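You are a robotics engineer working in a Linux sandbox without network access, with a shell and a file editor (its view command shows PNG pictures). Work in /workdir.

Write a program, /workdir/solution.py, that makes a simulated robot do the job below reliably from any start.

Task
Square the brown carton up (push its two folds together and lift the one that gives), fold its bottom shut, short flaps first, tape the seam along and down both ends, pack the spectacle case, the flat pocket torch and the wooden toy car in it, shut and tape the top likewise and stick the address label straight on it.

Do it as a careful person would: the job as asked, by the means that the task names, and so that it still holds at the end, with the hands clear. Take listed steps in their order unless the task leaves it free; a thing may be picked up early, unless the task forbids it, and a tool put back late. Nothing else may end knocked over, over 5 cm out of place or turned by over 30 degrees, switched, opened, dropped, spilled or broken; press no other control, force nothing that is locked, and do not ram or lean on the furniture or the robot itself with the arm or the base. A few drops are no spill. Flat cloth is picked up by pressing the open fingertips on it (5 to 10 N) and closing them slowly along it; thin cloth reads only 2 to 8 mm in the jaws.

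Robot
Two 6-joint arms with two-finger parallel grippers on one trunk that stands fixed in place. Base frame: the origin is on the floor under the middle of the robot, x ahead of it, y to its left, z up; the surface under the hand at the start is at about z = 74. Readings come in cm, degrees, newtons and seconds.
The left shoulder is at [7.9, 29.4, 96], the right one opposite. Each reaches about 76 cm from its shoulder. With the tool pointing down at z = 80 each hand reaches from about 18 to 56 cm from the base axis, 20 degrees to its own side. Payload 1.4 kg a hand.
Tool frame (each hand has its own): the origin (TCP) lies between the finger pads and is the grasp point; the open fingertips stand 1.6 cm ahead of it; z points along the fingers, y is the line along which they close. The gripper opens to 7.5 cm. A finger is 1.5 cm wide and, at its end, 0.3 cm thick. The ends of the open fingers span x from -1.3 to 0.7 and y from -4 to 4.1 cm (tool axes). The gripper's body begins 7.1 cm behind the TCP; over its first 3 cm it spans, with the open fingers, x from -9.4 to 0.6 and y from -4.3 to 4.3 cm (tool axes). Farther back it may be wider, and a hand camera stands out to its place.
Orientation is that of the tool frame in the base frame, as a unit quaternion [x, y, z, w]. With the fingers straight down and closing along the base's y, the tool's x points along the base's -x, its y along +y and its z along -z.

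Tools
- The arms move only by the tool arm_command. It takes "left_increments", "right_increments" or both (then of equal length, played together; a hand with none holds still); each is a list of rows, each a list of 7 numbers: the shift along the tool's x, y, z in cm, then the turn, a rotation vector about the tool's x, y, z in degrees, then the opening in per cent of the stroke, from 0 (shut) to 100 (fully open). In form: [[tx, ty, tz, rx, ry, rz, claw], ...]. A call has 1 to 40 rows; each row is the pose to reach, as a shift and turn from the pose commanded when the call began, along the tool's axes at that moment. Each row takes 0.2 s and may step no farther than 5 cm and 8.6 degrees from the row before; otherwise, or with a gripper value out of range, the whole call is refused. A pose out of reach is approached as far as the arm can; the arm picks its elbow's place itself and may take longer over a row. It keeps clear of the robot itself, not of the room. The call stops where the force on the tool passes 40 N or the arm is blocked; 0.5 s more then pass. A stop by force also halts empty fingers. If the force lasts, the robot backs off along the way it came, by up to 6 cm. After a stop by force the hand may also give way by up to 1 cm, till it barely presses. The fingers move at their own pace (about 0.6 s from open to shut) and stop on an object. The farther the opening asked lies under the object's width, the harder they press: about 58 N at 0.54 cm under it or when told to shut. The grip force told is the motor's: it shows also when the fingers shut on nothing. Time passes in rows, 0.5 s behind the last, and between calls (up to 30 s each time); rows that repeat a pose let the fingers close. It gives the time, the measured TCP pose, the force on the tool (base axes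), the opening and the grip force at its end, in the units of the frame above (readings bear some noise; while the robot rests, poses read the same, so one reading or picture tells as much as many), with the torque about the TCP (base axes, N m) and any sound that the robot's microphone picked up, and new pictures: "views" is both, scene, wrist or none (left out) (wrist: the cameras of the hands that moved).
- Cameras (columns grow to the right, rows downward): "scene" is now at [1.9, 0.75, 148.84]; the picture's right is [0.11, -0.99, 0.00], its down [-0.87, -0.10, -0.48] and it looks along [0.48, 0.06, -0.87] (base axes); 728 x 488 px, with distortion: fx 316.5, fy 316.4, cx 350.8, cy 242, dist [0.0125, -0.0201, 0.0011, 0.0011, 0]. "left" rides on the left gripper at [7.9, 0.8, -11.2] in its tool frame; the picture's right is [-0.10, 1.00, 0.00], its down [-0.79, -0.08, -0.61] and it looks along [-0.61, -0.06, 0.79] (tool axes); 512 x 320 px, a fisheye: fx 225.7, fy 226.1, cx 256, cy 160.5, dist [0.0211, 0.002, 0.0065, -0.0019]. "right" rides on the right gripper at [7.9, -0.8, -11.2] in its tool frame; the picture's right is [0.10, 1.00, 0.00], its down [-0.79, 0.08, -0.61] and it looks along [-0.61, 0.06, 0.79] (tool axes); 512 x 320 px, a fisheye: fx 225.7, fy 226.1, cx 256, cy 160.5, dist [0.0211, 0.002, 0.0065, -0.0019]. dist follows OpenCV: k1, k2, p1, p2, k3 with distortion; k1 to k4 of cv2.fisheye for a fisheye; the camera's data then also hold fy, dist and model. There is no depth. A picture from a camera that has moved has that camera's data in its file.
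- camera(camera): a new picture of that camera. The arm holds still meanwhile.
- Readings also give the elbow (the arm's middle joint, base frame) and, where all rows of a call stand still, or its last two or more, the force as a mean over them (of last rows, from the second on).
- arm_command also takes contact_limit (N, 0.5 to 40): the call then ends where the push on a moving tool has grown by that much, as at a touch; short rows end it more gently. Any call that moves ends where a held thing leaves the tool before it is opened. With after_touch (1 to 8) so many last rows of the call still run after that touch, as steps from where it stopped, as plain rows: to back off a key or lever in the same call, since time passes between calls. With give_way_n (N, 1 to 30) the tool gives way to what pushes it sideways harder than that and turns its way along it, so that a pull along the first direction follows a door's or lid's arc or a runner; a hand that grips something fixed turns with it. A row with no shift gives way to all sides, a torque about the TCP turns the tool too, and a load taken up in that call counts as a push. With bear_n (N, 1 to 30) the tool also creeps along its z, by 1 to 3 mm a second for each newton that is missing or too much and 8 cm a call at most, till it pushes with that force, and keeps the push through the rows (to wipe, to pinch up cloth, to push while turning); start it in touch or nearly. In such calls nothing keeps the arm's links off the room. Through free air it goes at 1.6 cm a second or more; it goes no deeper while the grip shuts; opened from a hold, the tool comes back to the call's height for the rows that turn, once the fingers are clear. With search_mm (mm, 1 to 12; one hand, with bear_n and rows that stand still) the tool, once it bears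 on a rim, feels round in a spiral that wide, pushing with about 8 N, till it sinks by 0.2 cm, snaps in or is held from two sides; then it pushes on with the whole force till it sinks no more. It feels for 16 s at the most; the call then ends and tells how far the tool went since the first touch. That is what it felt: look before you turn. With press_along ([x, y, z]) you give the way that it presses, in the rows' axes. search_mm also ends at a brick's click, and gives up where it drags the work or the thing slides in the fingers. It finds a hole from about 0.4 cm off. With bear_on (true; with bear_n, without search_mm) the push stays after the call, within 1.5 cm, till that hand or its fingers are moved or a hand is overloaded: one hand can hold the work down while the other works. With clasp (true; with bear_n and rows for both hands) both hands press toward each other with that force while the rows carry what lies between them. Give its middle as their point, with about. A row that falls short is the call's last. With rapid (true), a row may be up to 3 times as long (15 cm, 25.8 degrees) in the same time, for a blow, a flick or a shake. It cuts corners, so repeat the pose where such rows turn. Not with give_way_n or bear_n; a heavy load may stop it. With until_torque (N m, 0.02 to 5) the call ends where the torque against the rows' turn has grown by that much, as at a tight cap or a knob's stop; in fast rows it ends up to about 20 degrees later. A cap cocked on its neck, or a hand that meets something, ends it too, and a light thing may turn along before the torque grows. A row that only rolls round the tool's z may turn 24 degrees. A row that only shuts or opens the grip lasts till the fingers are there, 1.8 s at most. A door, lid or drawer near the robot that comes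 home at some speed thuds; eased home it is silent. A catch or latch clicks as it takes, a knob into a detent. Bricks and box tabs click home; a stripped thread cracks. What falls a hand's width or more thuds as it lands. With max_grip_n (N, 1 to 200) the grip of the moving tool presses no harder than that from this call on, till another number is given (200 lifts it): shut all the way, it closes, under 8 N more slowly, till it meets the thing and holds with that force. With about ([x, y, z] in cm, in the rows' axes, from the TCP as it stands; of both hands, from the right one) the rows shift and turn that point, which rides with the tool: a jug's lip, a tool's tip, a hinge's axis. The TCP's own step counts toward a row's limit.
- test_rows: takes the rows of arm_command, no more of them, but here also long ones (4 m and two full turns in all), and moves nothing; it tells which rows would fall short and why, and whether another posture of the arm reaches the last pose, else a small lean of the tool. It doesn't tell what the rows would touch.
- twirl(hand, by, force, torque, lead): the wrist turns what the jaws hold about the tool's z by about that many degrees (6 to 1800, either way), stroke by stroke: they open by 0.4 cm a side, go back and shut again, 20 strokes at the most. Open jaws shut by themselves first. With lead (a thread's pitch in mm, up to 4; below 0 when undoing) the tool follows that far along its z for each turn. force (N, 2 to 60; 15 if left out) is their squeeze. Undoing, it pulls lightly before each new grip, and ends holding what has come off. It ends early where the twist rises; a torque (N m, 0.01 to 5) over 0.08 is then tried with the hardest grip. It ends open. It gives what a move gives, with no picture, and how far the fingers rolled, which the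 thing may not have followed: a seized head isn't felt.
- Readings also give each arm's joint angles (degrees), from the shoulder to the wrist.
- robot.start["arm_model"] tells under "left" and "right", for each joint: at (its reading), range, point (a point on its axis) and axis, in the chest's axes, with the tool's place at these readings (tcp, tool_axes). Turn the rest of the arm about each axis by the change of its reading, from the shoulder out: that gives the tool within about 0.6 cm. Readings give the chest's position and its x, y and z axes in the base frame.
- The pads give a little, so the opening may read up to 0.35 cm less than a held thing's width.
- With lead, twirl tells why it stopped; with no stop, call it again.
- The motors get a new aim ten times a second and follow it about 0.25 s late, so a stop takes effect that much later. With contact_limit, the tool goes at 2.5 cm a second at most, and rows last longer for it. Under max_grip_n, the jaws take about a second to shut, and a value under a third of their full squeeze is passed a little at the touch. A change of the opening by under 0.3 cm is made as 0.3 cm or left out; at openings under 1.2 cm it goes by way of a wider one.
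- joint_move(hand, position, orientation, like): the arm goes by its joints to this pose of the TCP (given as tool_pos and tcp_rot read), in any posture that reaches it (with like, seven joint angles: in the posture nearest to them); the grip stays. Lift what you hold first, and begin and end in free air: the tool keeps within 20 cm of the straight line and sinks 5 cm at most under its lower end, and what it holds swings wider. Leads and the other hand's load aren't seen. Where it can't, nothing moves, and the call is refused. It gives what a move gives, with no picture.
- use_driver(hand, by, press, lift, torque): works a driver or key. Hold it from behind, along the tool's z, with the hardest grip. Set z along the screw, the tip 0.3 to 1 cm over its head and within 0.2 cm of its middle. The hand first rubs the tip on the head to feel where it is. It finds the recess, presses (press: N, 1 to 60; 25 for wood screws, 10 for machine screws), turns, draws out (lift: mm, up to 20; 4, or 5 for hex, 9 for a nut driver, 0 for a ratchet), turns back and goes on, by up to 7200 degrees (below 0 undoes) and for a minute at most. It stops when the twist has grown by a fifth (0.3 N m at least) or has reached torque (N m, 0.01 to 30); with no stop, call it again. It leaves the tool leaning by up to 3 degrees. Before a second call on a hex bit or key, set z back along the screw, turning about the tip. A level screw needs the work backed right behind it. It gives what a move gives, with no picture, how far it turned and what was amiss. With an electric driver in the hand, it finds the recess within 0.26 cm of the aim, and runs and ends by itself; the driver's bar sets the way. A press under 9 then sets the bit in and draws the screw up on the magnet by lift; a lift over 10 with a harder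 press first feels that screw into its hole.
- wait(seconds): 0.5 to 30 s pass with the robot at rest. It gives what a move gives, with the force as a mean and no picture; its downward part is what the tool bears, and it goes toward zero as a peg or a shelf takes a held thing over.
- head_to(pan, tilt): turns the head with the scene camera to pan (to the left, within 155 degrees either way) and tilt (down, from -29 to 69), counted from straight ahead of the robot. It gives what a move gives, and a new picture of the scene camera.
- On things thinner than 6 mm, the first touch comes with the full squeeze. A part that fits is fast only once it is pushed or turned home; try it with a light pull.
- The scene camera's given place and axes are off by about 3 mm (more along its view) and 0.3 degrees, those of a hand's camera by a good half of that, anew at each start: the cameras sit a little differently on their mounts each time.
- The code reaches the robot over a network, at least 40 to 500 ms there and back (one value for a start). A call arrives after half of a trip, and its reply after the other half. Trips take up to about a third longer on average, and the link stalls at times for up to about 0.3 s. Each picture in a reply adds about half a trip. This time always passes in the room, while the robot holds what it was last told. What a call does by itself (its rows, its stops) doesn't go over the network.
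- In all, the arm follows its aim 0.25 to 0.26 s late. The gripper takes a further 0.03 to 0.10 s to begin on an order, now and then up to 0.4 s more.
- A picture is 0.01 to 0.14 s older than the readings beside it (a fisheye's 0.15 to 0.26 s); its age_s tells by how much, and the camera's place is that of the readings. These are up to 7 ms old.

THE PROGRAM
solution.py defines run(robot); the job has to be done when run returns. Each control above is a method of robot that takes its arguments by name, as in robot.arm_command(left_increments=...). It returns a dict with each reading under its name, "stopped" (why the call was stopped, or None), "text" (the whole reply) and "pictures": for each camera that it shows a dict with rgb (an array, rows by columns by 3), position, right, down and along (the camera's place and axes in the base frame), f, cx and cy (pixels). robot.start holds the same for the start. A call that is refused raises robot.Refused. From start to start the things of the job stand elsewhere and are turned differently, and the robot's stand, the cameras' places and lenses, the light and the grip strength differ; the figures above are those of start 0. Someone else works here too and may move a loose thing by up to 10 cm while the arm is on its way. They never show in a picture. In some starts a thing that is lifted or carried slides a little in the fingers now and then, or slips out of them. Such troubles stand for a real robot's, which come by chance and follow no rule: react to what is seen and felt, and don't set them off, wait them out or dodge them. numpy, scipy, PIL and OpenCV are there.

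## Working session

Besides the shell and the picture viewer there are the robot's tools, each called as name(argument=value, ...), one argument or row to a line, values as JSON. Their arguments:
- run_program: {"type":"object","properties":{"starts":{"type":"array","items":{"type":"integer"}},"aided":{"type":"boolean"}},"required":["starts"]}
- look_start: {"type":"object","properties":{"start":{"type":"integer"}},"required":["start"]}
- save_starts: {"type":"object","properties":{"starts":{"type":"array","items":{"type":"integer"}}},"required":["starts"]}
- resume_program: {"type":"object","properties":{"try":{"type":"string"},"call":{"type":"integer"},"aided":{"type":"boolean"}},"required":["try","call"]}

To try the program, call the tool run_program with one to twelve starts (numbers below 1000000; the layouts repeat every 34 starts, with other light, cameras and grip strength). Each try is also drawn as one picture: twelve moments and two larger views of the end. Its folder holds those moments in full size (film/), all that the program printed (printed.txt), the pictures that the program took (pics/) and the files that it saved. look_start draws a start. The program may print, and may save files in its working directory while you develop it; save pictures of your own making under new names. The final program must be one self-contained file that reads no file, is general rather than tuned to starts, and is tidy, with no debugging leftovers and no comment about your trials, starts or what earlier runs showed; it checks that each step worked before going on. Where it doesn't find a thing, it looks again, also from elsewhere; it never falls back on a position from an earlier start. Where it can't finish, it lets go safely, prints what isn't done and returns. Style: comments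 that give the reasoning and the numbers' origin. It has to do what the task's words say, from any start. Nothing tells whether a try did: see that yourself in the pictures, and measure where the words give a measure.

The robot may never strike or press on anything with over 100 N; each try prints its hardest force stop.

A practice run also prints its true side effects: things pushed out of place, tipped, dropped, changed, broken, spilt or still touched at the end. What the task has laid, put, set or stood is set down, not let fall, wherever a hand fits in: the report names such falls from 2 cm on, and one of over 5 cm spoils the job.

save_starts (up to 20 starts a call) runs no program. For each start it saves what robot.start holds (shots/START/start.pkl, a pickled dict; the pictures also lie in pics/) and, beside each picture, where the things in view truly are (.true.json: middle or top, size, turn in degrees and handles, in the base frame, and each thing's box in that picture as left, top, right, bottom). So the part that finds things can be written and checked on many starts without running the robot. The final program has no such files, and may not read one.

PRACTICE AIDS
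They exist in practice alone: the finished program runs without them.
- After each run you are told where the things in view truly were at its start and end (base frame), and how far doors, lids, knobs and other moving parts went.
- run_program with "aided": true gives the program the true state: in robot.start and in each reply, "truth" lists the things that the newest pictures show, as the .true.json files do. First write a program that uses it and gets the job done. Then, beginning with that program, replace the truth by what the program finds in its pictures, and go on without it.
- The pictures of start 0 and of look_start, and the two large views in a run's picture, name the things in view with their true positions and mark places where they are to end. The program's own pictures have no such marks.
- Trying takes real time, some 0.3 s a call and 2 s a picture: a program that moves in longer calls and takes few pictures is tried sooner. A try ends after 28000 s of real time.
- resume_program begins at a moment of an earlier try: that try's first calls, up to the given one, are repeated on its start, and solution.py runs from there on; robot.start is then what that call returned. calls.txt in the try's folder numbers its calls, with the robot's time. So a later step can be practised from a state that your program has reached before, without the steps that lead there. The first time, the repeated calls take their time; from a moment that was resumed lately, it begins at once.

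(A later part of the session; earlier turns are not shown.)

run_program(
  starts=[0,3,17,20,1,22,7,10],
  aided=true,
)

```text
start 0: the program ran to its end; ended at 1086 s after 543 calls; force stops 0; side effects: none; picture: runs/077_start0/film.png
truly, at the start (base frame, cm): brown carton middle [37.0, -12.0, 74.2], turned -90.0 degrees; spectacle case middle [32.8, 26.2, 75.7], turned -44.0 degrees; brown carton inside top [32.5, -12.0, 82.3], turned -90.0 degrees; flat pocket torch middle [51.1, 25.9, 75.5], turned 157.0 degrees; wooden toy car middle [27.4, 6.9, 75.9], turned -165.0 degrees; address label middle [56.5, 13.0, 81.5], turned -90.0 degrees; brown carton left bottom flap middle [28.3, -9.0, 74.8], turned to 0.0 degrees (shut 90.0, open 0.0); brown carton front bottom flap middle [27.9, -12.0, 74.2], turned to 0.0 degrees (shut 90.0, open 0.0); brown carton left wall middle [37.0, -9.0, 74.8], turned to 2.0 degrees (shut 90.0, open 0.0); brown carton back bottom flap middle [27.9, -28.0, 75.1], turned to 0.0 degrees (shut 90.0, open 0.0); label feeder middle [59.1, 13.0, 77.7], turned -90.0 degrees; brown carton left top flap middle [45.7, -9.0, 74.8], turned to 0.0 degrees (shut 90.0, open 0.0); brown carton back wall middle [37.0, -28.0, 75.1], turned to 178.0 degrees (shut 90.0, open 0.0); brown carton front top flap middle [46.1, -12.0, 74.2], turned to 0.0 degrees (shut 90.0, open 0.0); brown carton back top flap middle [46.1, -28.0, 75.1], turned to 0.0 degrees (shut 90.0, open 0.0)
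truly, at the end (base frame, cm): brown carton middle [52.8, -18.8, 79.2], turned -57.0 degrees; spectacle case middle [37.3, 8.7, 75.7], turned -125.0 degrees; flat pocket torch middle [51.1, 25.9, 75.5], turned 157.0 degrees; wooden toy car middle [28.5, 15.7, 75.9], turned -155.0 degrees; address label middle [56.5, 13.0, 81.5], turned -90.0 degrees; brown carton left wall middle [39.9, -13.8, 79.4], turned to 89.9 degrees (shut 90.0, open 0.0); brown carton left top flap middle [40.1, -13.7, 88.1], turned to 0.2 degrees (shut 90.0, open 0.0); label feeder middle [59.1, 13.0, 77.7], turned -90.0 degrees; brown carton left bottom flap middle [42.0, -17.2, 74.7], turned to 89.8 degrees (shut 90.0, open 0.0); brown carton front top flap middle [53.1, -18.6, 88.4], turned to -1.1 degrees (shut 90.0, open 0.0); brown carton back top flap middle [39.3, -27.5, 88.7], turned to 1.0 degrees (shut 90.0, open 0.0)
truly, parts that move: brown carton left bottom flap turns from 90 (shut) to 0 (open) degrees: 0 at the start, -3.5 to 109.8 on the way, 89.8 at the end; brown carton front bottom flap turns from 90 (shut) to 0 (open) degrees: 0 at the start, -38.2 to 90.3 on the way, 90.1 at the end; brown carton left wall turns from 90 (shut) to 0 (open) degrees: 2 at the start, 2 to 131.4 on the way, 89.9 at the end; brown carton back bottom flap turns from 90 (shut) to 0 (open) degrees: 0 at the start, -10.4 to 90.3 on the way, 88.9 at the end; brown carton left top flap turns from 90 (shut) to 0 (open) degrees: 0 at the start, -0.9 to 0.2 on the way, 0.2 at the end; brown carton back wall turns from 90 (shut) to 0 (open) degrees: 178 at the start, 48.6 to 178 on the way, 90.1 at the end; brown carton front top flap turns from 90 (shut) to 0 (open) degrees: 0 at the start, -15.1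 to 10.5 on the way, -1.1 at the end; brown carton back top flap turns from 90 (shut) to 0 (open) degrees: 0 at the start, -8 to 7.7 on the way, 1 at the end

start 3: the program ran to its end; ended at 422 s after 191 calls; force stops 0; side effects: lost carton back bottom is still touched; lost carton front bottom is still touched; picture: runs/077_start3/film.png
truly, at the start (base frame, cm): brown carton middle [47.0, -17.0, 74.2], turned -90.0 degrees; spectacle case middle [41.6, 19.4, 75.7], turned -20.0 degrees; brown carton inside top [42.5, -17.0, 82.3], turned -90.0 degrees; flat pocket torch middle [54.1, 8.8, 75.5], turned -91.0 degrees; wooden toy car middle [31.1, 7.2, 75.9], turned 86.0 degrees; address label middle [66.5, 8.0, 81.5], turned -90.0 degrees; brown carton front bottom flap middle [37.9, -17.0, 74.2], turned to 0.0 degrees (shut 90.0, open 0.0); brown carton left bottom flap middle [38.3, -14.0, 74.8], turned to 0.0 degrees (shut 90.0, open 0.0); brown carton back bottom flap middle [37.9, -33.0, 75.1], turned to 0.0 degrees (shut 90.0, open 0.0); brown carton left wall middle [47.0, -14.0, 74.8], turned to 2.0 degrees (shut 90.0, open 0.0); brown carton back wall middle [47.0, -33.0, 75.1], turned to 178.0 degrees (shut 90.0, open 0.0); brown carton left top flap middle [55.7, -14.0, 74.8], turned to 0.0 degrees (shut 90.0, open 0.0); brown carton front top flap middle [56.1, -17.0, 74.2], turned to 0.0 degrees (shut 90.0, open 0.0); brown carton back top flap middle [56.1, -33.0, 75.1], turned to 0.0 degrees (shut 90.0, open 0.0)
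truly, at the end (base frame, cm): brown carton middle [36.4, -24.0, 87.1], turned -51.0 degrees; spectacle case middle [41.6, 19.4, 75.7], turned -20.0 degrees; brown carton inside top [42.7, -18.8, 91.6], turned -51.0 degrees; flat pocket torch middle [47.1, 6.7, 75.5], turned -91.0 degrees; wooden toy car middle [31.1, 7.2, 75.9], turned 86.0 degrees; address label middle [66.5, 8.0, 81.5], turned -90.0 degrees; brown carton left bottom flap middle [38.2, -13.3, 91.9], turned to 89.0 degrees (shut 90.0, open 0.0); brown carton front bottom flap middle [39.4, -21.5, 93.3], turned to 75.1 degrees (shut 90.0, open 0.0); brown carton back bottom flap middle [46.0, -16.2, 93.0], turned to 78.8 degrees (shut 90.0, open 0.0); blue tape gun middle [46.8, -65.3, 76.9], turned 6.0 degrees; brown carton left wall middle [35.6, -10.1, 87.1], turned to 89.7 degrees (shut 90.0, open 0.0); brown carton back wall middle [49.1, -13.6, 87.1], turned to 90.3 degrees (shut 90.0, open 0.0); brown carton left top flap middle [35.6, -10.1, 78.4], turned to -0.9 degrees (shut 90.0, open 0.0); brown carton front top flap middle [36.4, -23.9, 78.0], turned to 0.8 degrees (shut 90.0, open 0.0); brown carton back top flap middle [49.0, -13.7, 78.0], turned to 0.5 degrees (shut 90.0, open 0.0); brown carton right top flap middle [49.8, -27.4, 78.4], turned to 1.0 degrees (shut 90.0, open 0.0)
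truly, parts that move: brown carton front bottom flap turns from 90 (shut) to 0 (open) degrees: 0 at the start, -39.4 to 90.3 on the way, 75.1 at the end; brown carton left bottom flap turns from 90 (shut) to 0 (open) degrees: 0 at the start, 0 to 92.8 on the way, 89 at the end; brown carton back bottom flap turns from 90 (shut) to 0 (open) degrees: 0 at the start, -13.4 to 90.3 on the way, 78.8 at the end; brown carton left wall turns from 90 (shut) to 0 (open) degrees: 2 at the start, 2 to 130.2 on the way, 89.7 at the end; brown carton back wall turns from 90 (shut) to 0 (open) degrees: 178 at the start, 49.8 to 178 on the way, 90.3 at the end; brown carton left top flap turns from 90 (shut) to 0 (open) degrees: 0 at the start, -0.9 to 0 on the way, -0.9 at the end; brown carton front top flap turns from 90 (shut) to 0 (open) degrees: 0 at the start, -1.4 to 3.5 on the way, 0.8 at the end; brown carton back top flap turns from 90 (shut) to 0 (open) degrees: 0 at the start, -0.9 to 0.5 on the way, 0.5 at the end

start 17: the program ran to its end; ended at 1521 s after 679 calls; force stops 0; side effects: none; picture: runs/077_start17/film.png
truly, at the start (base frame, cm): brown carton middle [38.9, -14.5, 74.2], turned -73.0 degrees; spectacle case middle [38.2, 25.8, 75.7], turned -132.0 degrees; brown carton inside top [34.6, -15.8, 82.3], turned -73.0 degrees; flat pocket torch middle [45.1, 8.0, 75.5], turned 57.0 degrees; wooden toy car middle [31.4, 5.1, 75.9], turned -76.0 degrees; address label middle [54.1, 25.2, 81.5], turned -127.0 degrees; brown carton left bottom flap middle [29.6, -14.2, 74.8], turned to 0.0 degrees (shut 90.0, open 0.0); brown carton front bottom flap middle [30.1, -17.2, 74.2], turned to 0.0 degrees (shut 90.0, open 0.0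); brown carton left wall middle [38.0, -11.6, 74.8], turned to 2.0 degrees (shut 90.0, open 0.0); brown carton left top flap middle [46.4, -9.1, 74.8], turned to 0.0 degrees (shut 90.0, open 0.0); brown carton front top flap middle [47.6, -11.9, 74.2], turned to 0.0 degrees (shut 90.0, open 0.0); brown carton back bottom flap middle [34.7, -32.5, 75.1], turned to 0.0 degrees (shut 90.0, open 0.0); brown carton back wall middle [43.5, -29.8, 75.1], turned to 178.0 degrees (shut 90.0, open 0.0); brown carton back top flap middle [52.2, -27.2, 75.1], turned to 0.0 degrees (shut 90.0, open 0.0); label feeder middle [56.1, 23.6, 77.7], turned -127.0 degrees; blue tape gun middle [42.6, -52.7, 76.9], turned 10.0 degrees
truly, at the end (base frame, cm): brown carton middle [50.8, -14.1, 79.2], turned -52.0 degrees; flat pocket torch middle [41.5, -22.0, 79.6], turned -46.0 degrees; wooden toy car middle [47.8, -17.7, 76.4], turned 129.0 degrees; blue tape gun middle [43.9, -62.7, 76.9], turned 14.0 degrees
truly, parts that move: brown carton left bottom flap turns from 90 (shut) to 0 (open) degrees: 0 at the start, 0 to 95.8 on the way, 89.7 at the end; brown carton front bottom flap turns from 90 (shut) to 0 (open) degrees: 0 at the start, -38.1 to 90.3 on the way, 90 at the end; brown carton left wall turns from 90 (shut) to 0 (open) degrees: 2 at the start, 2 to 132.3 on the way, 89.8 at the end; brown carton left top flap turns from 90 (shut) to 0 (open) degrees: 0 at the start, -0.8 to 94.9 on the way, 90 at the end; brown carton front top flap turns from 90 (shut) to 0 (open) degrees: 0 at the start, -18.9 to 90.3 on the way, 90.3 at the end; brown carton back bottom flap turns from 90 (shut) to 0 (open) degrees: 0 at the start, -14.2 to 90.3 on the way, 90 at the end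; brown carton back wall turns from 90 (shut) to 0 (open) degrees: 178 at the start, 47.7 to 178 on the way, 90.2 at the end; brown carton back top flap turns from 90 (shut) to 0 (open) degrees: 0 at the start, -36.8 to 90.3 on the way, 90.2 at the end

start 20: the program ran to its end; ended at 1536 s after 695 calls; force stops 0; side effects: lost carton on the floor; lost specs on the floor; lost car on the floor; lost torch on the floor; picture: runs/077_start20/film.png
truly, at the start (base frame, cm): brown carton middle [47.2, -10.7, 74.2], turned -68.0 degrees; spectacle case middle [44.3, 32.7, 75.7], turned 171.0 degrees; brown carton inside top [43.0, -12.4, 82.3], turned -68.0 degrees; flat pocket torch middle [54.4, 11.1, 75.5], turned 144.0 degrees; wooden toy car middle [40.5, 12.3, 75.9], turned 93.0 degrees; address label middle [67.2, 21.6, 81.5], turned -82.0 degrees; brown carton left bottom flap middle [37.9, -11.2, 74.8], turned to 0.0 degrees (shut 90.0, open 0.0); brown carton front bottom flap middle [38.7, -14.2, 74.2], turned to 0.0 degrees (shut 90.0, open 0.0); brown carton left wall middle [46.0, -7.9, 74.8], turned to 2.0 degrees (shut 90.0, open 0.0); brown carton back bottom flap middle [44.8, -28.9, 75.1], turned to 0.0 degrees (shut 90.0, open 0.0); brown carton left top flap middle [54.1, -4.6, 74.8], turned to 0.0 degrees (shut 90.0, open 0.0); brown carton front top flap middle [55.6, -7.2, 74.2], turned to 0.0 degrees (shut 90.0, open 0.0); brown carton back wall middle [53.3, -25.5, 75.1], turned to 178.0 degrees (shut 90.0, open 0.0); brown carton back top flap middle [61.7, -22.0, 75.1], turned to 0.0 degrees (shut 90.0, open 0.0)
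truly, at the end (base frame, cm): brown carton middle [12.6, 65.6, 11.3], turned -105.0 degrees; wooden toy car middle [11.7, 62.9, 5.2], turned 178.0 degrees; address label middle [67.2, 21.6, 81.5], turned -82.0 degrees
truly, parts that move: brown carton left bottom flap turns from 90 (shut) to 0 (open) degrees: 0 at the start, -0.4 to 96.9 on the way, 89.7 at the end; brown carton front bottom flap turns from 90 (shut) to 0 (open) degrees: 0 at the start, -36.4 to 90.3 on the way, 90 at the end; brown carton left wall turns from 90 (shut) to 0 (open) degrees: 2 at the start, 2 to 127.9 on the way, 89.9 at the end; brown carton back bottom flap turns from 90 (shut) to 0 (open) degrees: 0 at the start, -15.8 to 90.3 on the way, 90 at the end; brown carton left top flap turns from 90 (shut) to 0 (open) degrees: 0 at the start, -1 to 100.5 on the way, 89.9 at the end; brown carton front top flap turns from 90 (shut) to 0 (open) degrees: 0 at the start, -29.8 to 90.3 on the way, 90.2 at the end; brown carton back wall turns from 90 (shut) to 0 (open) degrees: 178 at the start, 52.1 to 178 on the way, 90.1 at the end; brown carton back top flap turns from 90 (shut) to 0 (open) degrees: 0 at the start, -38.2 to 90.3 on the way, 90.2 at the end

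start 1: the program ran to its end; ended at 1551 s after 741 calls; force stops 0; side effects: none; picture: runs/077_start1/film.png
truly, at the start (base frame, cm): brown carton middle [49.8, -10.0, 74.2], turned -83.0 degrees; spectacle case middle [57.0, 23.7, 75.7], turned -165.0 degrees; brown carton inside top [45.4, -10.5, 82.3], turned -83.0 degrees; flat pocket torch middle [46.6, 11.4, 75.5], turned -27.0 degrees; wooden toy car middle [31.8, 3.1, 75.9], turned -92.0 degrees; address label middle [66.5, 7.7, 81.5], turned -64.0 degrees; brown carton front bottom flap middle [40.7, -11.1, 74.2], turned to 0.0 degrees (shut 90.0, open 0.0); brown carton back bottom flap middle [42.6, -26.9, 75.1], turned to 0.0 degrees (shut 90.0, open 0.0); brown carton left bottom flap middle [40.8, -8.0, 74.8], turned to 0.0 degrees (shut 90.0, open 0.0); brown carton back wall middle [51.7, -25.9, 75.1], turned to 178.0 degrees (shut 90.0, open 0.0); brown carton left wall middle [49.4, -7.0, 74.8], turned to 2.0 degrees (shut 90.0, open 0.0); brown carton front top flap middle [58.9, -8.9, 74.2], turned to 0.0 degrees (shut 90.0, open 0.0); brown carton left top flap middle [58.1, -6.0, 74.8], turned to 0.0 degrees (shut 90.0, open 0.0); brown carton back top flap middle [60.7, -24.8, 75.1], turned to 0.0 degrees (shut 90.0, open 0.0); label feeder middle [68.9, 8.9, 77.7], turned -64.0 degrees; blue tape gun middle [45.8, -54.8, 76.9], turned 24.0 degrees
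truly, at the end (base frame, cm): brown carton middle [50.2, -15.1, 79.2], turned -51.0 degrees; wooden toy car middle [47.5, -18.9, 76.4], turned -52.0 degrees; address label middle [66.5, 7.7, 81.5], turned -64.0 degrees
truly, parts that move: brown carton front bottom flap turns from 90 (shut) to 0 (open) degrees: 0 at the start, -37.1 to 90.3 on the way, 90 at the end; brown carton back bottom flap turns from 90 (shut) to 0 (open) degrees: 0 at the start, -13 to 90.3 on the way, 90 at the end; brown carton left bottom flap turns from 90 (shut) to 0 (open) degrees: 0 at the start, -1.9 to 95.8 on the way, 89.7 at the end; brown carton back wall turns from 90 (shut) to 0 (open) degrees: 178 at the start, 51.7 to 178 on the way, 90.1 at the end; brown carton left wall turns from 90 (shut) to 0 (open) degrees: 2 at the start, 2 to 128.3 on the way, 89.9 at the end; brown carton front top flap turns from 90 (shut) to 0 (open) degrees: 0 at the start, -18.1 to 90.3 on the way, 90.3 at the end; brown carton left top flap turns from 90 (shut) to 0 (open) degrees: 0 at the start, -1.5 to 94.1 on the way, 90 at the end; brown carton back top flap turns from 90 (shut) to 0 (open) degrees: 0 at the start, -39.9 to 90.3 on the way, 90.2 at the end

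start 22: the program ran to its end; ended at 454 s after 163 calls; force stops 0; side effects: lost carton front bottom is still touched; picture: runs/077_start22/film.png
truly, at the start (base frame, cm): brown carton middle [35.2, -26.7, 74.2], turned -87.0 degrees; spectacle case middle [49.2, 10.9, 75.7], turned 88.0 degrees; brown carton inside top [30.7, -27.0, 82.3], turned -87.0 degrees; flat pocket torch middle [44.0, -3.9, 75.5], turned -33.0 degrees; wooden toy car middle [30.1, 5.4, 75.9], turned 115.0 degrees; address label middle [60.7, -11.5, 81.5], turned -64.0 degrees; brown carton left bottom flap middle [26.3, -24.2, 74.8], turned to 0.0 degrees (shut 90.0, open 0.0); brown carton front bottom flap middle [26.1, -27.3, 74.2], turned to 0.0 degrees (shut 90.0, open 0.0); brown carton left wall middle [35.0, -23.7, 74.8], turned to 2.0 degrees (shut 90.0, open 0.0); brown carton left top flap middle [43.7, -23.2, 74.8], turned to 0.0 degrees (shut 90.0, open 0.0); brown carton back bottom flap middle [27.0, -43.2, 75.1], turned to 0.0 degrees (shut 90.0, open 0.0); brown carton front top flap middle [44.3, -26.2, 74.2], turned to 0.0 degrees (shut 90.0, open 0.0); brown carton back wall middle [36.1, -42.7, 75.1], turned to 178.0 degrees (shut 90.0, open 0.0); brown carton back top flap middle [45.2, -42.1, 75.1], turned to 0.0 degrees (shut 90.0, open 0.0); label feeder middle [63.0, -10.3, 77.7], turned -64.0 degrees
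truly, at the end (base frame, cm): brown carton middle [26.2, -25.0, 87.1], turned -63.0 degrees; spectacle case middle [49.2, 10.9, 75.7], turned 88.0 degrees; flat pocket torch middle [38.1, 10.8, 75.5], turned 118.0 degrees; wooden toy car middle [30.1, 5.4, 75.9], turned 115.0 degrees; address label middle [60.7, -11.5, 81.5], turned -64.0 degrees; brown carton front bottom flap middle [25.1, -25.5, 96.1], turned to -17.7 degrees (shut 90.0, open 0.0); brown carton left bottom flap middle [30.3, -15.3, 92.4], turned to 82.3 degrees (shut 90.0, open 0.0); brown carton left wall middle [28.6, -11.6, 87.2], turned to 87.6 degrees (shut 90.0, open 0.0); brown carton back wall middle [41.1, -18.2, 87.2], turned to 92.4 degrees (shut 90.0, open 0.0); brown carton left top flap middle [28.6, -11.6, 78.4], turned to -0.0 degrees (shut 90.0, open 0.0); brown carton front top flap middle [26.3, -24.9, 78.0], turned to 0.9 degrees (shut 90.0, open 0.0); brown carton right wall middle [38.7, -31.6, 87.2], turned to 87.6 degrees (shut 90.0, open 0.0); brown carton back top flap middle [41.1, -18.2, 78.0], turned to -0.6 degrees (shut 90.0, open 0.0); brown carton right top flap middle [38.7, -31.6, 78.4], turned to 0.2 degrees (shut 90.0, open 0.0)
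truly, parts that move: brown carton left bottom flap turns from 90 (shut) to 0 (open) degrees: 0 at the start, -7.3 to 90.9 on the way, 82.3 at the end; brown carton front bottom flap turns from 90 (shut) to 0 (open) degrees: 0 at the start, -37.5 to 0.5 on the way, -17.7 at the end; brown carton left wall turns from 90 (shut) to 0 (open) degrees: 2 at the start, 2 to 130.4 on the way, 87.6 at the end; brown carton left top flap turns from 90 (shut) to 0 (open) degrees: 0 at the start, 0 to 0 on the way, -0 at the end; brown carton back bottom flap turns from 90 (shut) to 0 (open) degrees: 0 at the start, -7.1 to 66 on the way, 35 at the end; brown carton front top flap turns from 90 (shut) to 0 (open) degrees: 0 at the start, -0.2 to 2.6 on the way, 0.9 at the end; brown carton back wall turns from 90 (shut) to 0 (open) degrees: 178 at the start, 49.6 to 178 on the way, 92.4 at the end; brown carton back top flap turns from 90 (shut) to 0 (open) degrees: 0 at the start, -0.6 to 1.4 on the way, -0.6 at the end

start 7: the program ran to its end; ended at 754 s after 328 calls; force stops 2, the hardest at 43 N; side effects: lost carton front bottom is still touched; picture: runs/077_start7/film.png
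truly, at the start (base frame, cm): brown carton middle [46.8, -14.3, 74.2], turned -60.0 degrees; spectacle case middle [51.3, 24.5, 75.7], turned -100.0 degrees; brown carton inside top [43.0, -16.5, 82.3], turned -60.0 degrees; flat pocket torch middle [49.4, 6.7, 75.5], turned 129.0 degrees; wooden toy car middle [40.0, 25.6, 75.9], turned 18.0 degrees; address label middle [68.4, 10.2, 81.5], turned -63.0 degrees; brown carton left bottom flap middle [37.8, -16.1, 74.8], turned to 0.0 degrees (shut 90.0, open 0.0); brown carton front bottom flap middle [38.9, -18.9, 74.2], turned to 0.0 degrees (shut 90.0, open 0.0); brown carton left wall middle [45.3, -11.7, 74.8], turned to 2.0 degrees (shut 90.0, open 0.0); brown carton back bottom flap middle [46.9, -32.7, 75.1], turned to 0.0 degrees (shut 90.0, open 0.0); brown carton left top flap middle [52.9, -7.3, 74.8], turned to 0.0 degrees (shut 90.0, open 0.0); brown carton front top flap middle [54.7, -9.7, 74.2], turned to 0.0 degrees (shut 90.0, open 0.0); brown carton back wall middle [54.8, -28.1, 75.1], turned to 178.0 degrees (shut 90.0, open 0.0); brown carton back top flap middle [62.7, -23.6, 75.1], turned to 0.0 degrees (shut 90.0, open 0.0)
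truly, at the end (base frame, cm): brown carton middle [29.3, -28.0, 87.1], turned -42.0 degrees; spectacle case middle [51.3, 24.5, 75.7], turned -100.0 degrees; brown carton inside top [34.7, -21.9, 91.6], turned -42.0 degrees; flat pocket torch middle [40.0, 35.8, 75.5], turned -151.0 degrees; wooden toy car middle [40.0, 25.6, 75.9], turned 18.0 degrees; address label middle [68.4, 10.2, 81.5], turned -63.0 degrees; brown carton front bottom flap middle [28.4, -28.9, 96.0], turned to -17.5 degrees (shut 90.0, open 0.0); brown carton left bottom flap middle [29.5, -17.5, 92.3], turned to 82.9 degrees (shut 90.0, open 0.0); brown carton left wall middle [26.7, -14.7, 87.1], turned to 87.6 degrees (shut 90.0, open 0.0); brown carton back wall middle [40.7, -16.3, 87.2], turned to 92.4 degrees (shut 90.0, open 0.0); brown carton left top flap middle [26.8, -14.7, 78.3], turned to -0.0 degrees (shut 90.0, open 0.0); brown carton front top flap middle [29.4, -27.9, 78.0], turned to 1.0 degrees (shut 90.0, open 0.0); brown carton right wall middle [43.3, -29.6, 87.3], turned to 87.6 degrees (shut 90.0, open 0.0); brown carton right top flap middle [43.4, -29.6, 78.5], turned to 0.4 degrees (shut 90.0, open 0.0)
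truly, parts that move: brown carton left bottom flap turns from 90 (shut) to 0 (open) degrees: 0 at the start, -2.2 to 93 on the way, 82.9 at the end; brown carton front bottom flap turns from 90 (shut) to 0 (open) degrees: 0 at the start, -37.3 to 1 on the way, -17.5 at the end; brown carton left wall turns from 90 (shut) to 0 (open) degrees: 2 at the start, 2 to 130 on the way, 87.6 at the end; brown carton back bottom flap turns from 90 (shut) to 0 (open) degrees: 0 at the start, -9.1 to 70.6 on the way, 37.6 at the end; brown carton left top flap turns from 90 (shut) to 0 (open) degrees: 0 at the start, -0.1 to 0.1 on the way, -0 at the end; brown carton front top flap turns from 90 (shut) to 0 (open) degrees: 0 at the start, 0 to 2.9 on the way, 1 at the end; brown carton back wall turns from 90 (shut) to 0 (open) degrees: 178 at the start, 50 to 178 on the way, 92.4 at the end; brown carton back top flap turns from 90 (shut) to 0 (open) degrees: 0 at the start, -0.8 to 0.8 on the way, -0.8 at the end

start 10: the program ran to its end; ended at 1182 s after 588 calls; force stops 0; side effects: lost carton back top is still touched; lost carton front top is still touched; lost gun is still touched; picture: runs/077_start10/film.png
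truly, at the start (base frame, cm): brown carton middle [53.4, -19.8, 74.2], turned -112.0 degrees; spectacle case middle [47.1, 32.6, 75.7], turned -164.0 degrees; brown carton inside top [49.3, -18.1, 82.3], turned -112.0 degrees; flat pocket torch middle [56.1, 17.9, 75.5], turned -25.0 degrees; wooden toy car middle [51.4, 0.7, 75.9], turned 16.0 degrees; address label middle [68.8, 14.8, 81.5], turned -84.0 degrees; brown carton front bottom flap middle [44.9, -16.4, 74.2], turned to 0.0 degrees (shut 90.0, open 0.0); brown carton left bottom flap middle [46.4, -13.7, 74.8], turned to 0.0 degrees (shut 90.0, open 0.0); brown carton back bottom flap middle [38.9, -31.2, 75.1], turned to 0.0 degrees (shut 90.0, open 0.0); brown carton right bottom flap middle [38.1, -34.1, 74.5], turned to -0.0 degrees (shut 90.0, open 0.0); brown carton left wall middle [54.5, -17.0, 74.8], turned to 2.0 degrees (shut 90.0, open 0.0); brown carton back wall middle [47.4, -34.6, 75.1], turned to 178.0 degrees (shut 90.0, open 0.0); brown carton left top flap middle [62.6, -20.3, 74.8], turned to 0.0 degrees (shut 90.0, open 0.0); brown carton back top flap middle [55.8, -38.1, 75.1], turned to 0.0 degrees (shut 90.0, open 0.0)
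truly, at the end (base frame, cm): brown carton middle [52.0, -14.0, 79.2], turned -57.0 degrees; brown carton inside top [45.2, -18.5, 74.8], turned -57.0 degrees; wooden toy car middle [48.8, -17.4, 76.4], turned -55.0 degrees; address label middle [68.8, 14.8, 81.5], turned -84.0 degrees; brown carton left wall middle [39.1, -9.3, 79.2], turned to 88.8 degrees (shut 90.0, open 0.0); blue tape gun middle [51.5, -57.2, 80.9], turned 30.0 degrees; brown carton left bottom flap middle [41.4, -12.6, 74.5], turned to 89.7 degrees (shut 90.0, open 0.0); brown carton back wall middle [38.5, -23.2, 79.2], turned to 91.2 degrees (shut 90.0, open 0.0); brown carton front bottom flap middle [48.6, -16.3, 74.2], turned to 90.0 degrees (shut 90.0, open 0.0); brown carton back bottom flap middle [41.9, -21.0, 74.2], turned to 90.0 degrees (shut 90.0, open 0.0); brown carton right bottom flap middle [49.1, -24.7, 74.5], turned to 89.7 degrees (shut 90.0, open 0.0); brown carton right wall middle [51.3, -28.0, 79.2], turned to 88.8 degrees (shut 90.0, open 0.0); carton leaflet middle [82.1, -19.9, 87.3], turned -83.0 degrees; label feeder middle [71.4, 15.1, 77.7], turned -84.0 degrees
truly, parts that move: brown carton front bottom flap turns from 90 (shut) to 0 (open) degrees: 0 at the start, -37.4 to 90.3 on the way, 90 at the end; brown carton left bottom flap turns from 90 (shut) to 0 (open) degrees: 0 at the start, 0 to 93.3 on the way, 89.7 at the end; brown carton back bottom flap turns from 90 (shut) to 0 (open) degrees: 0 at the start, -5.7 to 90.3 on the way, 90 at the end; brown carton right bottom flap turns from 90 (shut) to 0 (open) degrees: -0 at the start, -1.1 to 128.1 on the way, 89.7 at the end; brown carton left wall turns from 90 (shut) to 0 (open) degrees: 2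 at the start, 2 to 130.3 on the way, 88.8 at the end; brown carton back wall turns from 90 (shut) to 0 (open) degrees: 178 at the start, 49.7 to 178 on the way, 91.2 at the end; brown carton left top flap turns from 90 (shut) to 0 (open) degrees: 0 at the start, 0 to 93.8 on the way, 90 at the end; brown carton back top flap turns from 90 (shut) to 0 (open) degrees: 0 at the start, -38 to 90.3 on the way, 90.3 at the end
```

```bash
cd /workdir; for s in 0 3 17 20 1 22 7 10; do echo "--- $s"; grep -v "^   seen\|^ *$\|^== \(slide_to\|bend\|iron\|spread\|hold_s\|finish\|stand\|set_sq\|square\|survey\|moved\)" runs/077_start$s/printed.txt | cut -c1-190 | sed 's/ cpu[0-9]*//' | tr '\n' '|' | sed 's/   */ /g' | cut -c1-2300; echo; done
```

```text
--- 0
 plan -0.5 hold the short flaps (8, 20, 2) r mate@1=0.0|== shut_end #260 t520| dark 11 88 jut 5 118|== press_long_flaps #278 t554| centre 2.1 0.86 0.1 0.12| wall 285 4.5 0 False| wall 288 6 0 True| centre -0.7 0.75 0.0 0.11| centre 0.7 0.92 1.5 0.13| heard 324 snap|== draw_tape #326 t640| dark 5 120 jut 9 112|== press_long_flaps #355 t703| centre 2.4 0.86 -0.8 0.00| wall 362 4.5 0 False| wall 365 6 0 True| centre -0.5 0.80 -3.0 0.00| centre 0.6 0.95 -2.1 0.00|#396 t774 r [ 28. 2.2 110.6] e [ 0.3 -0.9 0. ] 2 F [ 0. -4. -1.] w 2.17 the left forearm leant on something, up to 5 N|#397 t776 r [ 27.3 3.1 110.4] e [ 0.1 -0.5 -0.2] 2 F [-1. -5. -3.] w 2.17 the left forearm leant on something, up to 6 N|#398 t778 r [ 28.1 3.2 109. ] e [-0.8 2.3 -0.5] 11 F [-6. 6. -3.] w 2.17 the left forearm leant on something, up to 6 N|#399 t780 r [ 27. 3.7 109. ] e [-0.6 1.7 -0.7] 10 F [-3. 1. -5.] w 2.17 the left forearm leant on something, up to 4 N|#400 t782 r [ 27. 3.9 105. ] e [-0.5 1.7 -0.4] 9 F [-4. 1. -3.] w 2.17 the left forearm leant on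 something, up to 4 N| heard 402 snap| !! margin 404 left -3.6 [-30. 69. -76. 80. -66. 20.] draw_tape|#404 t790 l [43.2 -7.9 97.5] e [ 0.2 0.5 -1.5] 3 F [-0. -0. 0.] w 0.0 left hand out of reach, approached as far as the arm can: row 5 (row 5: the arm can't take that pose from this postur|== draw_tape #404 t790| dark 6 127 jut 14 110|== press_long_flaps #427 t838| centre 2.0 0.83 -3.0 0.00| wall 434 4.5 0 True| centre -0.5 0.80 -3.0 0.00| centre 0.6 0.89 -2.9 0.01| heard 469 snap, rip, snap|== draw_tape #471 t917|== tape_seam #481 t941| tape 1820 1708|== lay_over #501 t986| tape 97 1637|== lay_over #510 t1019|== turn_over #525 t1049| plan -99.0 reach the spectacle case None -|FAILED Failed('found no way to reach the spectacle case') ['pack:2391', 'pack_good:2358', 'take_good:1240', 'take:1170', 'grip:2351']|

--- 3
== shut_end #169 t379| dark 13 260 jut 0 197|== press_long_flaps #189 t416|#190 t419 r [ 47. -63.1 85.3] e [ -5.4 -33.8 -31.4] 176 F [ 0. -1. 0.] w 0.0 stopped in row 4 (right hand): the held thing left the tool; the commanded pose is now the stopped in row 4 (r|FAILED Stopped('a move was stopped: stopped in row 4 (right hand): the held thing left the tool; the commanded pose is now the measured one') ['tape_seam:2209', 'draw_tape:2132', 'travel:650|

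--- 17
== slide_carton #60 t106|== shut_end #204 t472| dark 9 184 jut 0 185|== press_long_flaps #223 t510| centre 1.4 0.99 -0.1 0.16| wall 230 4.5 0 True| centre -0.9 0.91 -0.1 0.12| centre 0.1 1.00 0.8 0.17| heard 261 snap|== draw_tape #263 t590|== tape_seam #273 t616| tape 392 2446|== lay_over #280 t642|== turn_over #295 t678|#321 t731 r [ 44.6 -26.1 78.1] e [ 0.9 -0. 0. ] 3 F [-1. 0. -0.] w 5.18 the right forearm leant on something, up to 12 N|== pack_good spectacle case #326 t738|== pack_good flat pocket torch #364 t810|#378 t835 r [ 50.2 -24.3 77.7] e [ 0.4 -0.2 0.3] 1 F [-3. 2. 2.] w 3.36 the right forearm leant on something, up to 4 N|#379 t836 r [ 50.5 -24.3 77.6] e [ 0.7 -0.1 0.5] 2 F [-2. 1. 3.] w 3.36 the right forearm leant on something, up to 6 N|#380 t837 r [ 50.7 -24.1 77.4] e [0.9 0.1 0.7] 2 F [-3. 1. 4.] w 3.36 the right forearm leant on something, up to 7 N|#381 t838 r [ 50.8 -24.2 77.4] e [ 0.9 -0. 0.9] 2 F [-2. 1. 7.] w 3.36 the right forearm leant on something, up to 7 N|#382 t839 r [ 50.9 -24.2 77.3] e [1.1 0. 0.8] 2 F [-6. 0. 5.] w 4.7 the right forearm leant on something, up to 10 N|#383 t844 r [ 46.4 -24.1 97.2] e [ 0.1 -0.1 -0.3] 0 F [ 2. -1. 0.] w 4.74 the right forearm leant on something, up to 8 N|== pack_good wooden toy car #384 t844| plan -0.4 take a long flap (9.4, 86) l own@1=0.5|== shut_end #485 t1110| dark 4 260 jut 0 117|== press_long_flaps #505 t1151| centre 1.3 0.92 0.0 0.18| wall 512 4.5 0 True| heard 513 snap, rip| heard 522 snap, rip| centre -1.0 0.83 0.0 0.13| centre -0.1 1.07 0.1 0.17| heard 545 rip, snap|== draw_tape #547 t1234| dark 2 280 jut 0 123|== press_long_flaps #569 t1282| centre 2.1 0.92 -3.0 0.00| heard 575 snap, rip| wall 576 4.5 0 True| centre -0.2 1.00 -3.0 0.00| centre 0.0 1.12 -3.0 0.00| heard 606 snap|== draw_tape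 #608 t1362| dark 4 260 jut 0 110|== press_long_flaps #630 t1411| centre 1.9 1.00 -3.0 0.00| heard 637 snap, rip| wall 637 4.5 0 True| centre -0.2 0.92 2.1 0.01| centre 0.0 1.08 -3.0 0.00| heard 667 snap|== draw_tape #669 t1492|FAILED Failed('the tape does not cover the seam') ['tape_seam:2215']|

--- 20
== shut_end #161 t394| dark 19 161 jut 0 161|== press_long_flaps #179 t433| centre 0.4 0.79 0.1 0.13| wall 186 4.5 0 True| centre -0.2 0.83 0.1 0.14| centre 0.3 0.90 0.9 0.15| heard 222 snap|== draw_tape #224 t517|== tape_seam #234 t541| tape 2574 2405|== lay_over #242 t568| tape 332 2150|== lay_over #251 t602| plan -0.2 stand the carton up (35, 1, -60, 6.2) l own@0=1.4|== turn_over #266 t638|#293 t693 r [ 45.5 -25.8 78.8] e [2.1 0.1 0.6] 5 F [-1. 0. 3.] w 5.17 the right forearm leant on something, up to 13 N|#294 t694 r [ 46. -25.8 78.4] e [2.7 0.1 0.5] 6 F [-2. 0. 4.] w 5.17 the right forearm leant on something, up to 15 N|#295 t695 r [ 46.4 -25.8 78.2] e [3. 0.1 0.6] 7 F [-0. -1. 5.] w 5.17 the right forearm leant on something, up to 17 N|#296 t696 r [ 46.3 -25.8 78. ] e [2.9 0.2 0.7] 7 F [-0. 1. 5.] w 5.17 the right forearm leant on something, up to 18 N|#297 t697 r [ 46.5 -25.6 77.9] e [3.1 0.3 0.9] 7 F [-3. 1. 7.] w 5.17 the right forearm leant on something, up to 20 N|#298 t698 r [ 46.7 -25.6 77.7] e [3.3 0.4 1. ] 8 F [-2. 0. 8.] w 5.17 the right forearm leant on something, up to 21 N|#299 t698 r [ 46.6 -25.6 77.4] e [3.3 0.4 1. ] 8 F [-2. 1. 9.] w 5.17 the right forearm leant on something, up to 22 N|#300 t700 r [ 47.4 -25.6 77.3] e [4.1 0.3 0.9] 10 F [-1. 1. 7.] w 6.16 the right forearm leant on something, up to 23 N|#301 t704 r [ 45.1 -22.7 97.3] e [-0. -0.1 -0.3] 0 F [ 1. 1. -1.] w 6.16 the right forearm leant on something, up to 21 N|== pack_good spectacle case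 #302 t704| !! margin 325 right -2.6 [ 37. 79. -76. 83. -4. 38.] take_good| !! margin 326 right -1.2 [ 36. 74. -71. 82. -2. 38.] pack_good|== pack_good flat pocket torch #340 t771|#371 t830 r [ 49.1 -23.2 77.4] e [0.4 0.1 0.5] 1 F [-2. 0. 1.] w 3.38 the right forearm leant on something, up to 5 N|#372 t831 r [ 49.5 -23.1 77.3] e [0.8 0.1 0.6] 2 F [-5. 1. 2.] w 3.38 the right forearm leant on something, up to 8 N|#373 t832 r [ 49.7 -23.1 77.2] e [1. 0.1 0.8] 2 F [-4. 1. 4.] w 3.38 the right forearm leant on something, up to 11 N|#374 t833 r [ 49.8 -23.2 77. ] e [1.1 0.1 1. ] 2 F [-8. 1. 6.] w 3.36 the right forearm leant on something, up to 13 N|#375 t835 r [ 50. -23.1 77.3] e [1.3 0.1 1.2] 3 F [-1. -0. 2.] w 4.76 the right forearm leant on something, up to 13 N|== pack_good wooden toy car #37

--- 1
 plan -0.0 hold the short flaps (8, 0, 3) r mate@1=0.1|== shut_end #197 t437| dark 8 137 jut 0 115|== press_long_flaps #215 t473| centre 1.0 0.69 -0.1 0.08| wall 222 4.5 0 True| centre -0.9 0.61 -0.1 0.08| centre 0.6 0.80 1.2 0.09| heard 257 snap|== draw_tape #259 t554|== tape_seam #268 t577| tape 2147 1791|== lay_over #276 t603| tape 61 1620|== lay_over #285 t637|== turn_over #300 t669|#329 t725 r [ 45.6 -26.2 78.7] e [2.2 0.1 0.5] 5 F [0. 0. 3.] w 5.17 the right forearm leant on something, up to 11 N|#330 t726 r [ 46.1 -26.1 78.4] e [2.7 0.1 0.5] 6 F [-0. 0. 3.] w 5.17 the right forearm leant on something, up to 12 N|#331 t726 r [ 46.5 -26.1 78.1] e [3. 0.2 0.5] 7 F [0. 1. 2.] w 5.17 the right forearm leant on something, up to 15 N|#332 t727 r [ 46.8 -26. 78. ] e [3.3 0.2 0.6] 8 F [-1. 0. 5.] w 5.17 the right forearm leant on something, up to 15 N|#333 t728 r [ 46.7 -26. 77.8] e [3.3 0.3 0.8] 8 F [-1. 0. 5.] w 5.17 the right forearm leant on something, up to 16 N|#334 t729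 r [ 46.5 -26. 77.5] e [3.1 0.3 0.8] 7 F [-2. 1. 6.] w 5.17 the right forearm leant on something, up to 18 N|#335 t730 r [ 46.5 -26. 77.4] e [3. 0.2 1. ] 7 F [-3. 2. 8.] w 5.17 the right forearm leant on something, up to 20 N|#336 t731 r [ 47.1 -26. 77.2] e [3.6 0.2 0.8] 8 F [-1. 1. 6.] w 6.16 the right forearm leant on something, up to 20 N|#337 t735 r [ 45.4 -22.9 97.4] e [ 0.1 -0. -0.1] 1 F [-2. 0. -1.] w 6.16 the right forearm leant on something, up to 19 N|== pack_good spectacle case #338 t735|== pack_good flat pocket torch #376 t799| !! margin 426 right -1.1 [ 57. 76. -70. 84. -0. 92.] take|#440 t902 r [ 49.2 -23.3 77. ] e [0.5 0. 0.5] 1 F [-3. -0. 8.] w 3.37 the right forearm leant on something, up to 6 N|#441 t903 r [ 49.4 -23.2 77. ] e [0.7 0.1 0.5] 2 F [-1. -0. 7.] w 4.75 the right forearm leant on something, up to 6 N|== pack_good wooden toy car #443 t908| plan -0.9 hold the short flaps (0, 20, 3) r work7/ball30@3=-0.4|== shut_end #537 t1140| dark 5 203 jut 0 70|== press_long_flaps #561 t1191| centre 0.6 0.67 0.1 0.08| heard 568 snap, rip| wall 568 4.5 0 True| centre -0.4 0.76 0.1 0.08| centre 0.5 0.86 0.2 0.08| heard 602 snap, rip| heard 603 snap|== draw_tape #604 t1270| dark 5 223 jut 0 81|== press_long_flaps #626 t1318| centre 0.7 0.64 -1.6 0.00| heard 633 snap, rip| wall 633 

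--- 22
 plan -1.3 reach the carton's folds ((20, 40, 0, 0), (20, 0, 0, 0)) l label@7=-0.1 r own@5=0.8| plan -1.7 stand the carton up (5, 5, -75, 7) l work11/ball23@3=-0.7| plan -3.7 take a long flap (8.7, 70) l work4/ball8@3=-1.7|FAILED Failed('found no way to take a long flap') ['shut_end:2061', 'pinch_long_flap:1913']|

--- 7
#78 t178 l [41.4 5.6 81. ] e [-0. -0. -0.2] 0 F [ 1. -1. -0.] w 2.77 stopped in row 3 (left hand): the held thing left the tool; the commanded pose is now the stopped in row 3 (left hand|#145 t310 l [40. 3.2 76.6] e [-1.4 6. -5.3] 21 F [-1. 1. 1.] w 0.0 stopped in row 2 (left hand): the force on the tool passed its limit at 40 N (the readings stopped in row 2 (left han|#145 t310 r [ 56.1 -33. 76.1] e [ 5.8 -5.5 -5.6] 23 F [0. 1. 1.] w 0.0 stopped in row 2 (left hand): the force on the tool passed its limit at 40 N (the readings stopped in row 2 (left han|#176 t364 l [40. 3.1 76.6] e [-1.7 5.9 -4.8] 21 F [ 1. -0. 0.] w 0.0 stopped in row 2 (left hand): the force on the tool passed its limit at 43 N (the readings stopped in row 2 (left han|#176 t364 r [ 55.2 -33.3 76.4] e [ 5.1 -5.6 -5.8] 23 F [-0. 0. 1.] w 0.0 stopped in row 2 (left hand): the force on the tool passed its limit at 43 N (the readings stopped in row 2 (left | plan -2.7 take a long flap (8.7, 70) l work4/ball8@3=-1.7| plan -6.0 take a long flap (8.7, 76) l work4/ball8@3=-2.0|FAILED Failed('found no way to take a long flap') ['shut_end:2061', 'pinch_long_flap:1913']|

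--- 10
 plan -0.0 hold the short flaps (8, 0, 3) r mate@1=0.1|== shut_end #260 t515| dark 16 121 jut 0 169|== press_long_flaps #278 t550| centre 0.3 0.84 0.0 0.13| wall 285 4.5 0 True| centre -0.3 0.82 0.0 0.15| centre 0.3 0.88 0.8 0.17| heard 317 snap| !! margin 319 left -3.7 [-29. 71. -76. 77. -70. 21.] draw_tape|#319 t625 l [44.3 -7.7 96.6] e [ 0.1 0.3 -1.1] 2 F [-1. 2. 0.] w 0.0 left hand out of reach, approached as far as the arm can: row 4 (row 4: the arm can't take that pose from this postur|== draw_tape #319 t625| !! margin 327 left -1.2 [-25. 68. -70. 75. -67. 21.] park|== tape_seam #329 t649| tape 706 2261|== lay_over #336 t674| plan -0.1 stand the carton up (35, 1, -60, 6.2) l work8/ball40@1=1.4|== turn_over #351 t708|#382 t763 r [ 45.6 -25.9 78.6] e [2. 0.1 0.6] 5 F [-1. 0. 2.] w 5.18 the right forearm leant on something, up to 12 N|#383 t764 r [ 46.1 -25.9 78.3] e [2.5 0.1 0.6] 6 F [-2. -0. 3.] w 5.18 the right forearm leant on something, up to 14 N|#384 t764 r [ 46.5 -25.8 78. ] e [2.9 0.1 0.6] 7 F [-1. -0. 3.] w 5.18 the right forearm leant on something, up to 16 N|#385 t765 r [ 46.5 -25.8 77.9] e [2.9 0.1 0.8] 7 F [-2. -0. 6.] w 5.18 the right forearm leant on something, up to 18 N|#386 t766 r [ 46.5 -25.8 77.8] e [2.9 0.2 1. ] 7 F [-2. 1. 8.] w 5.18 the right forearm leant on something, up to 19 N|#387 t767 r [ 47. -25.8 77.6] e [3.3 0.2 0.8] 8 F [-2. 0. 6.] w 6.19 the right forearm leant on something, up to 19 N|#388 t771 r [ 45.7 -22.6 97.3] e [ 0.2 -0.1 -0.2] 0 F [ 1. -0. -0.] w 6.19 the right forearm leant on something, up to 18 N|== pack_good spectacle case #389 t771|== pack_good flat pocket torch #428 t834| !! margin 450 right -1.1 [ 36. 77. -70. 83. 0. 93.] take_good|== pack_good wooden toy car #462 t896| plan -0.2 take a long flap (9.4, 86) l own@1=0.7|==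 shut_end #558 t1122| dark 11 228 jut 0 105|== press_long_flaps #587 t1177| plan -5.8 hold the carton for the tape (7, 15, -90, -45) l mate@3=-1.2|FAILED Failed('found no way to hold the carton for the tape') ['tape_seam:2209', 'draw_tape:2126', 'pin_plan:2113']|
```

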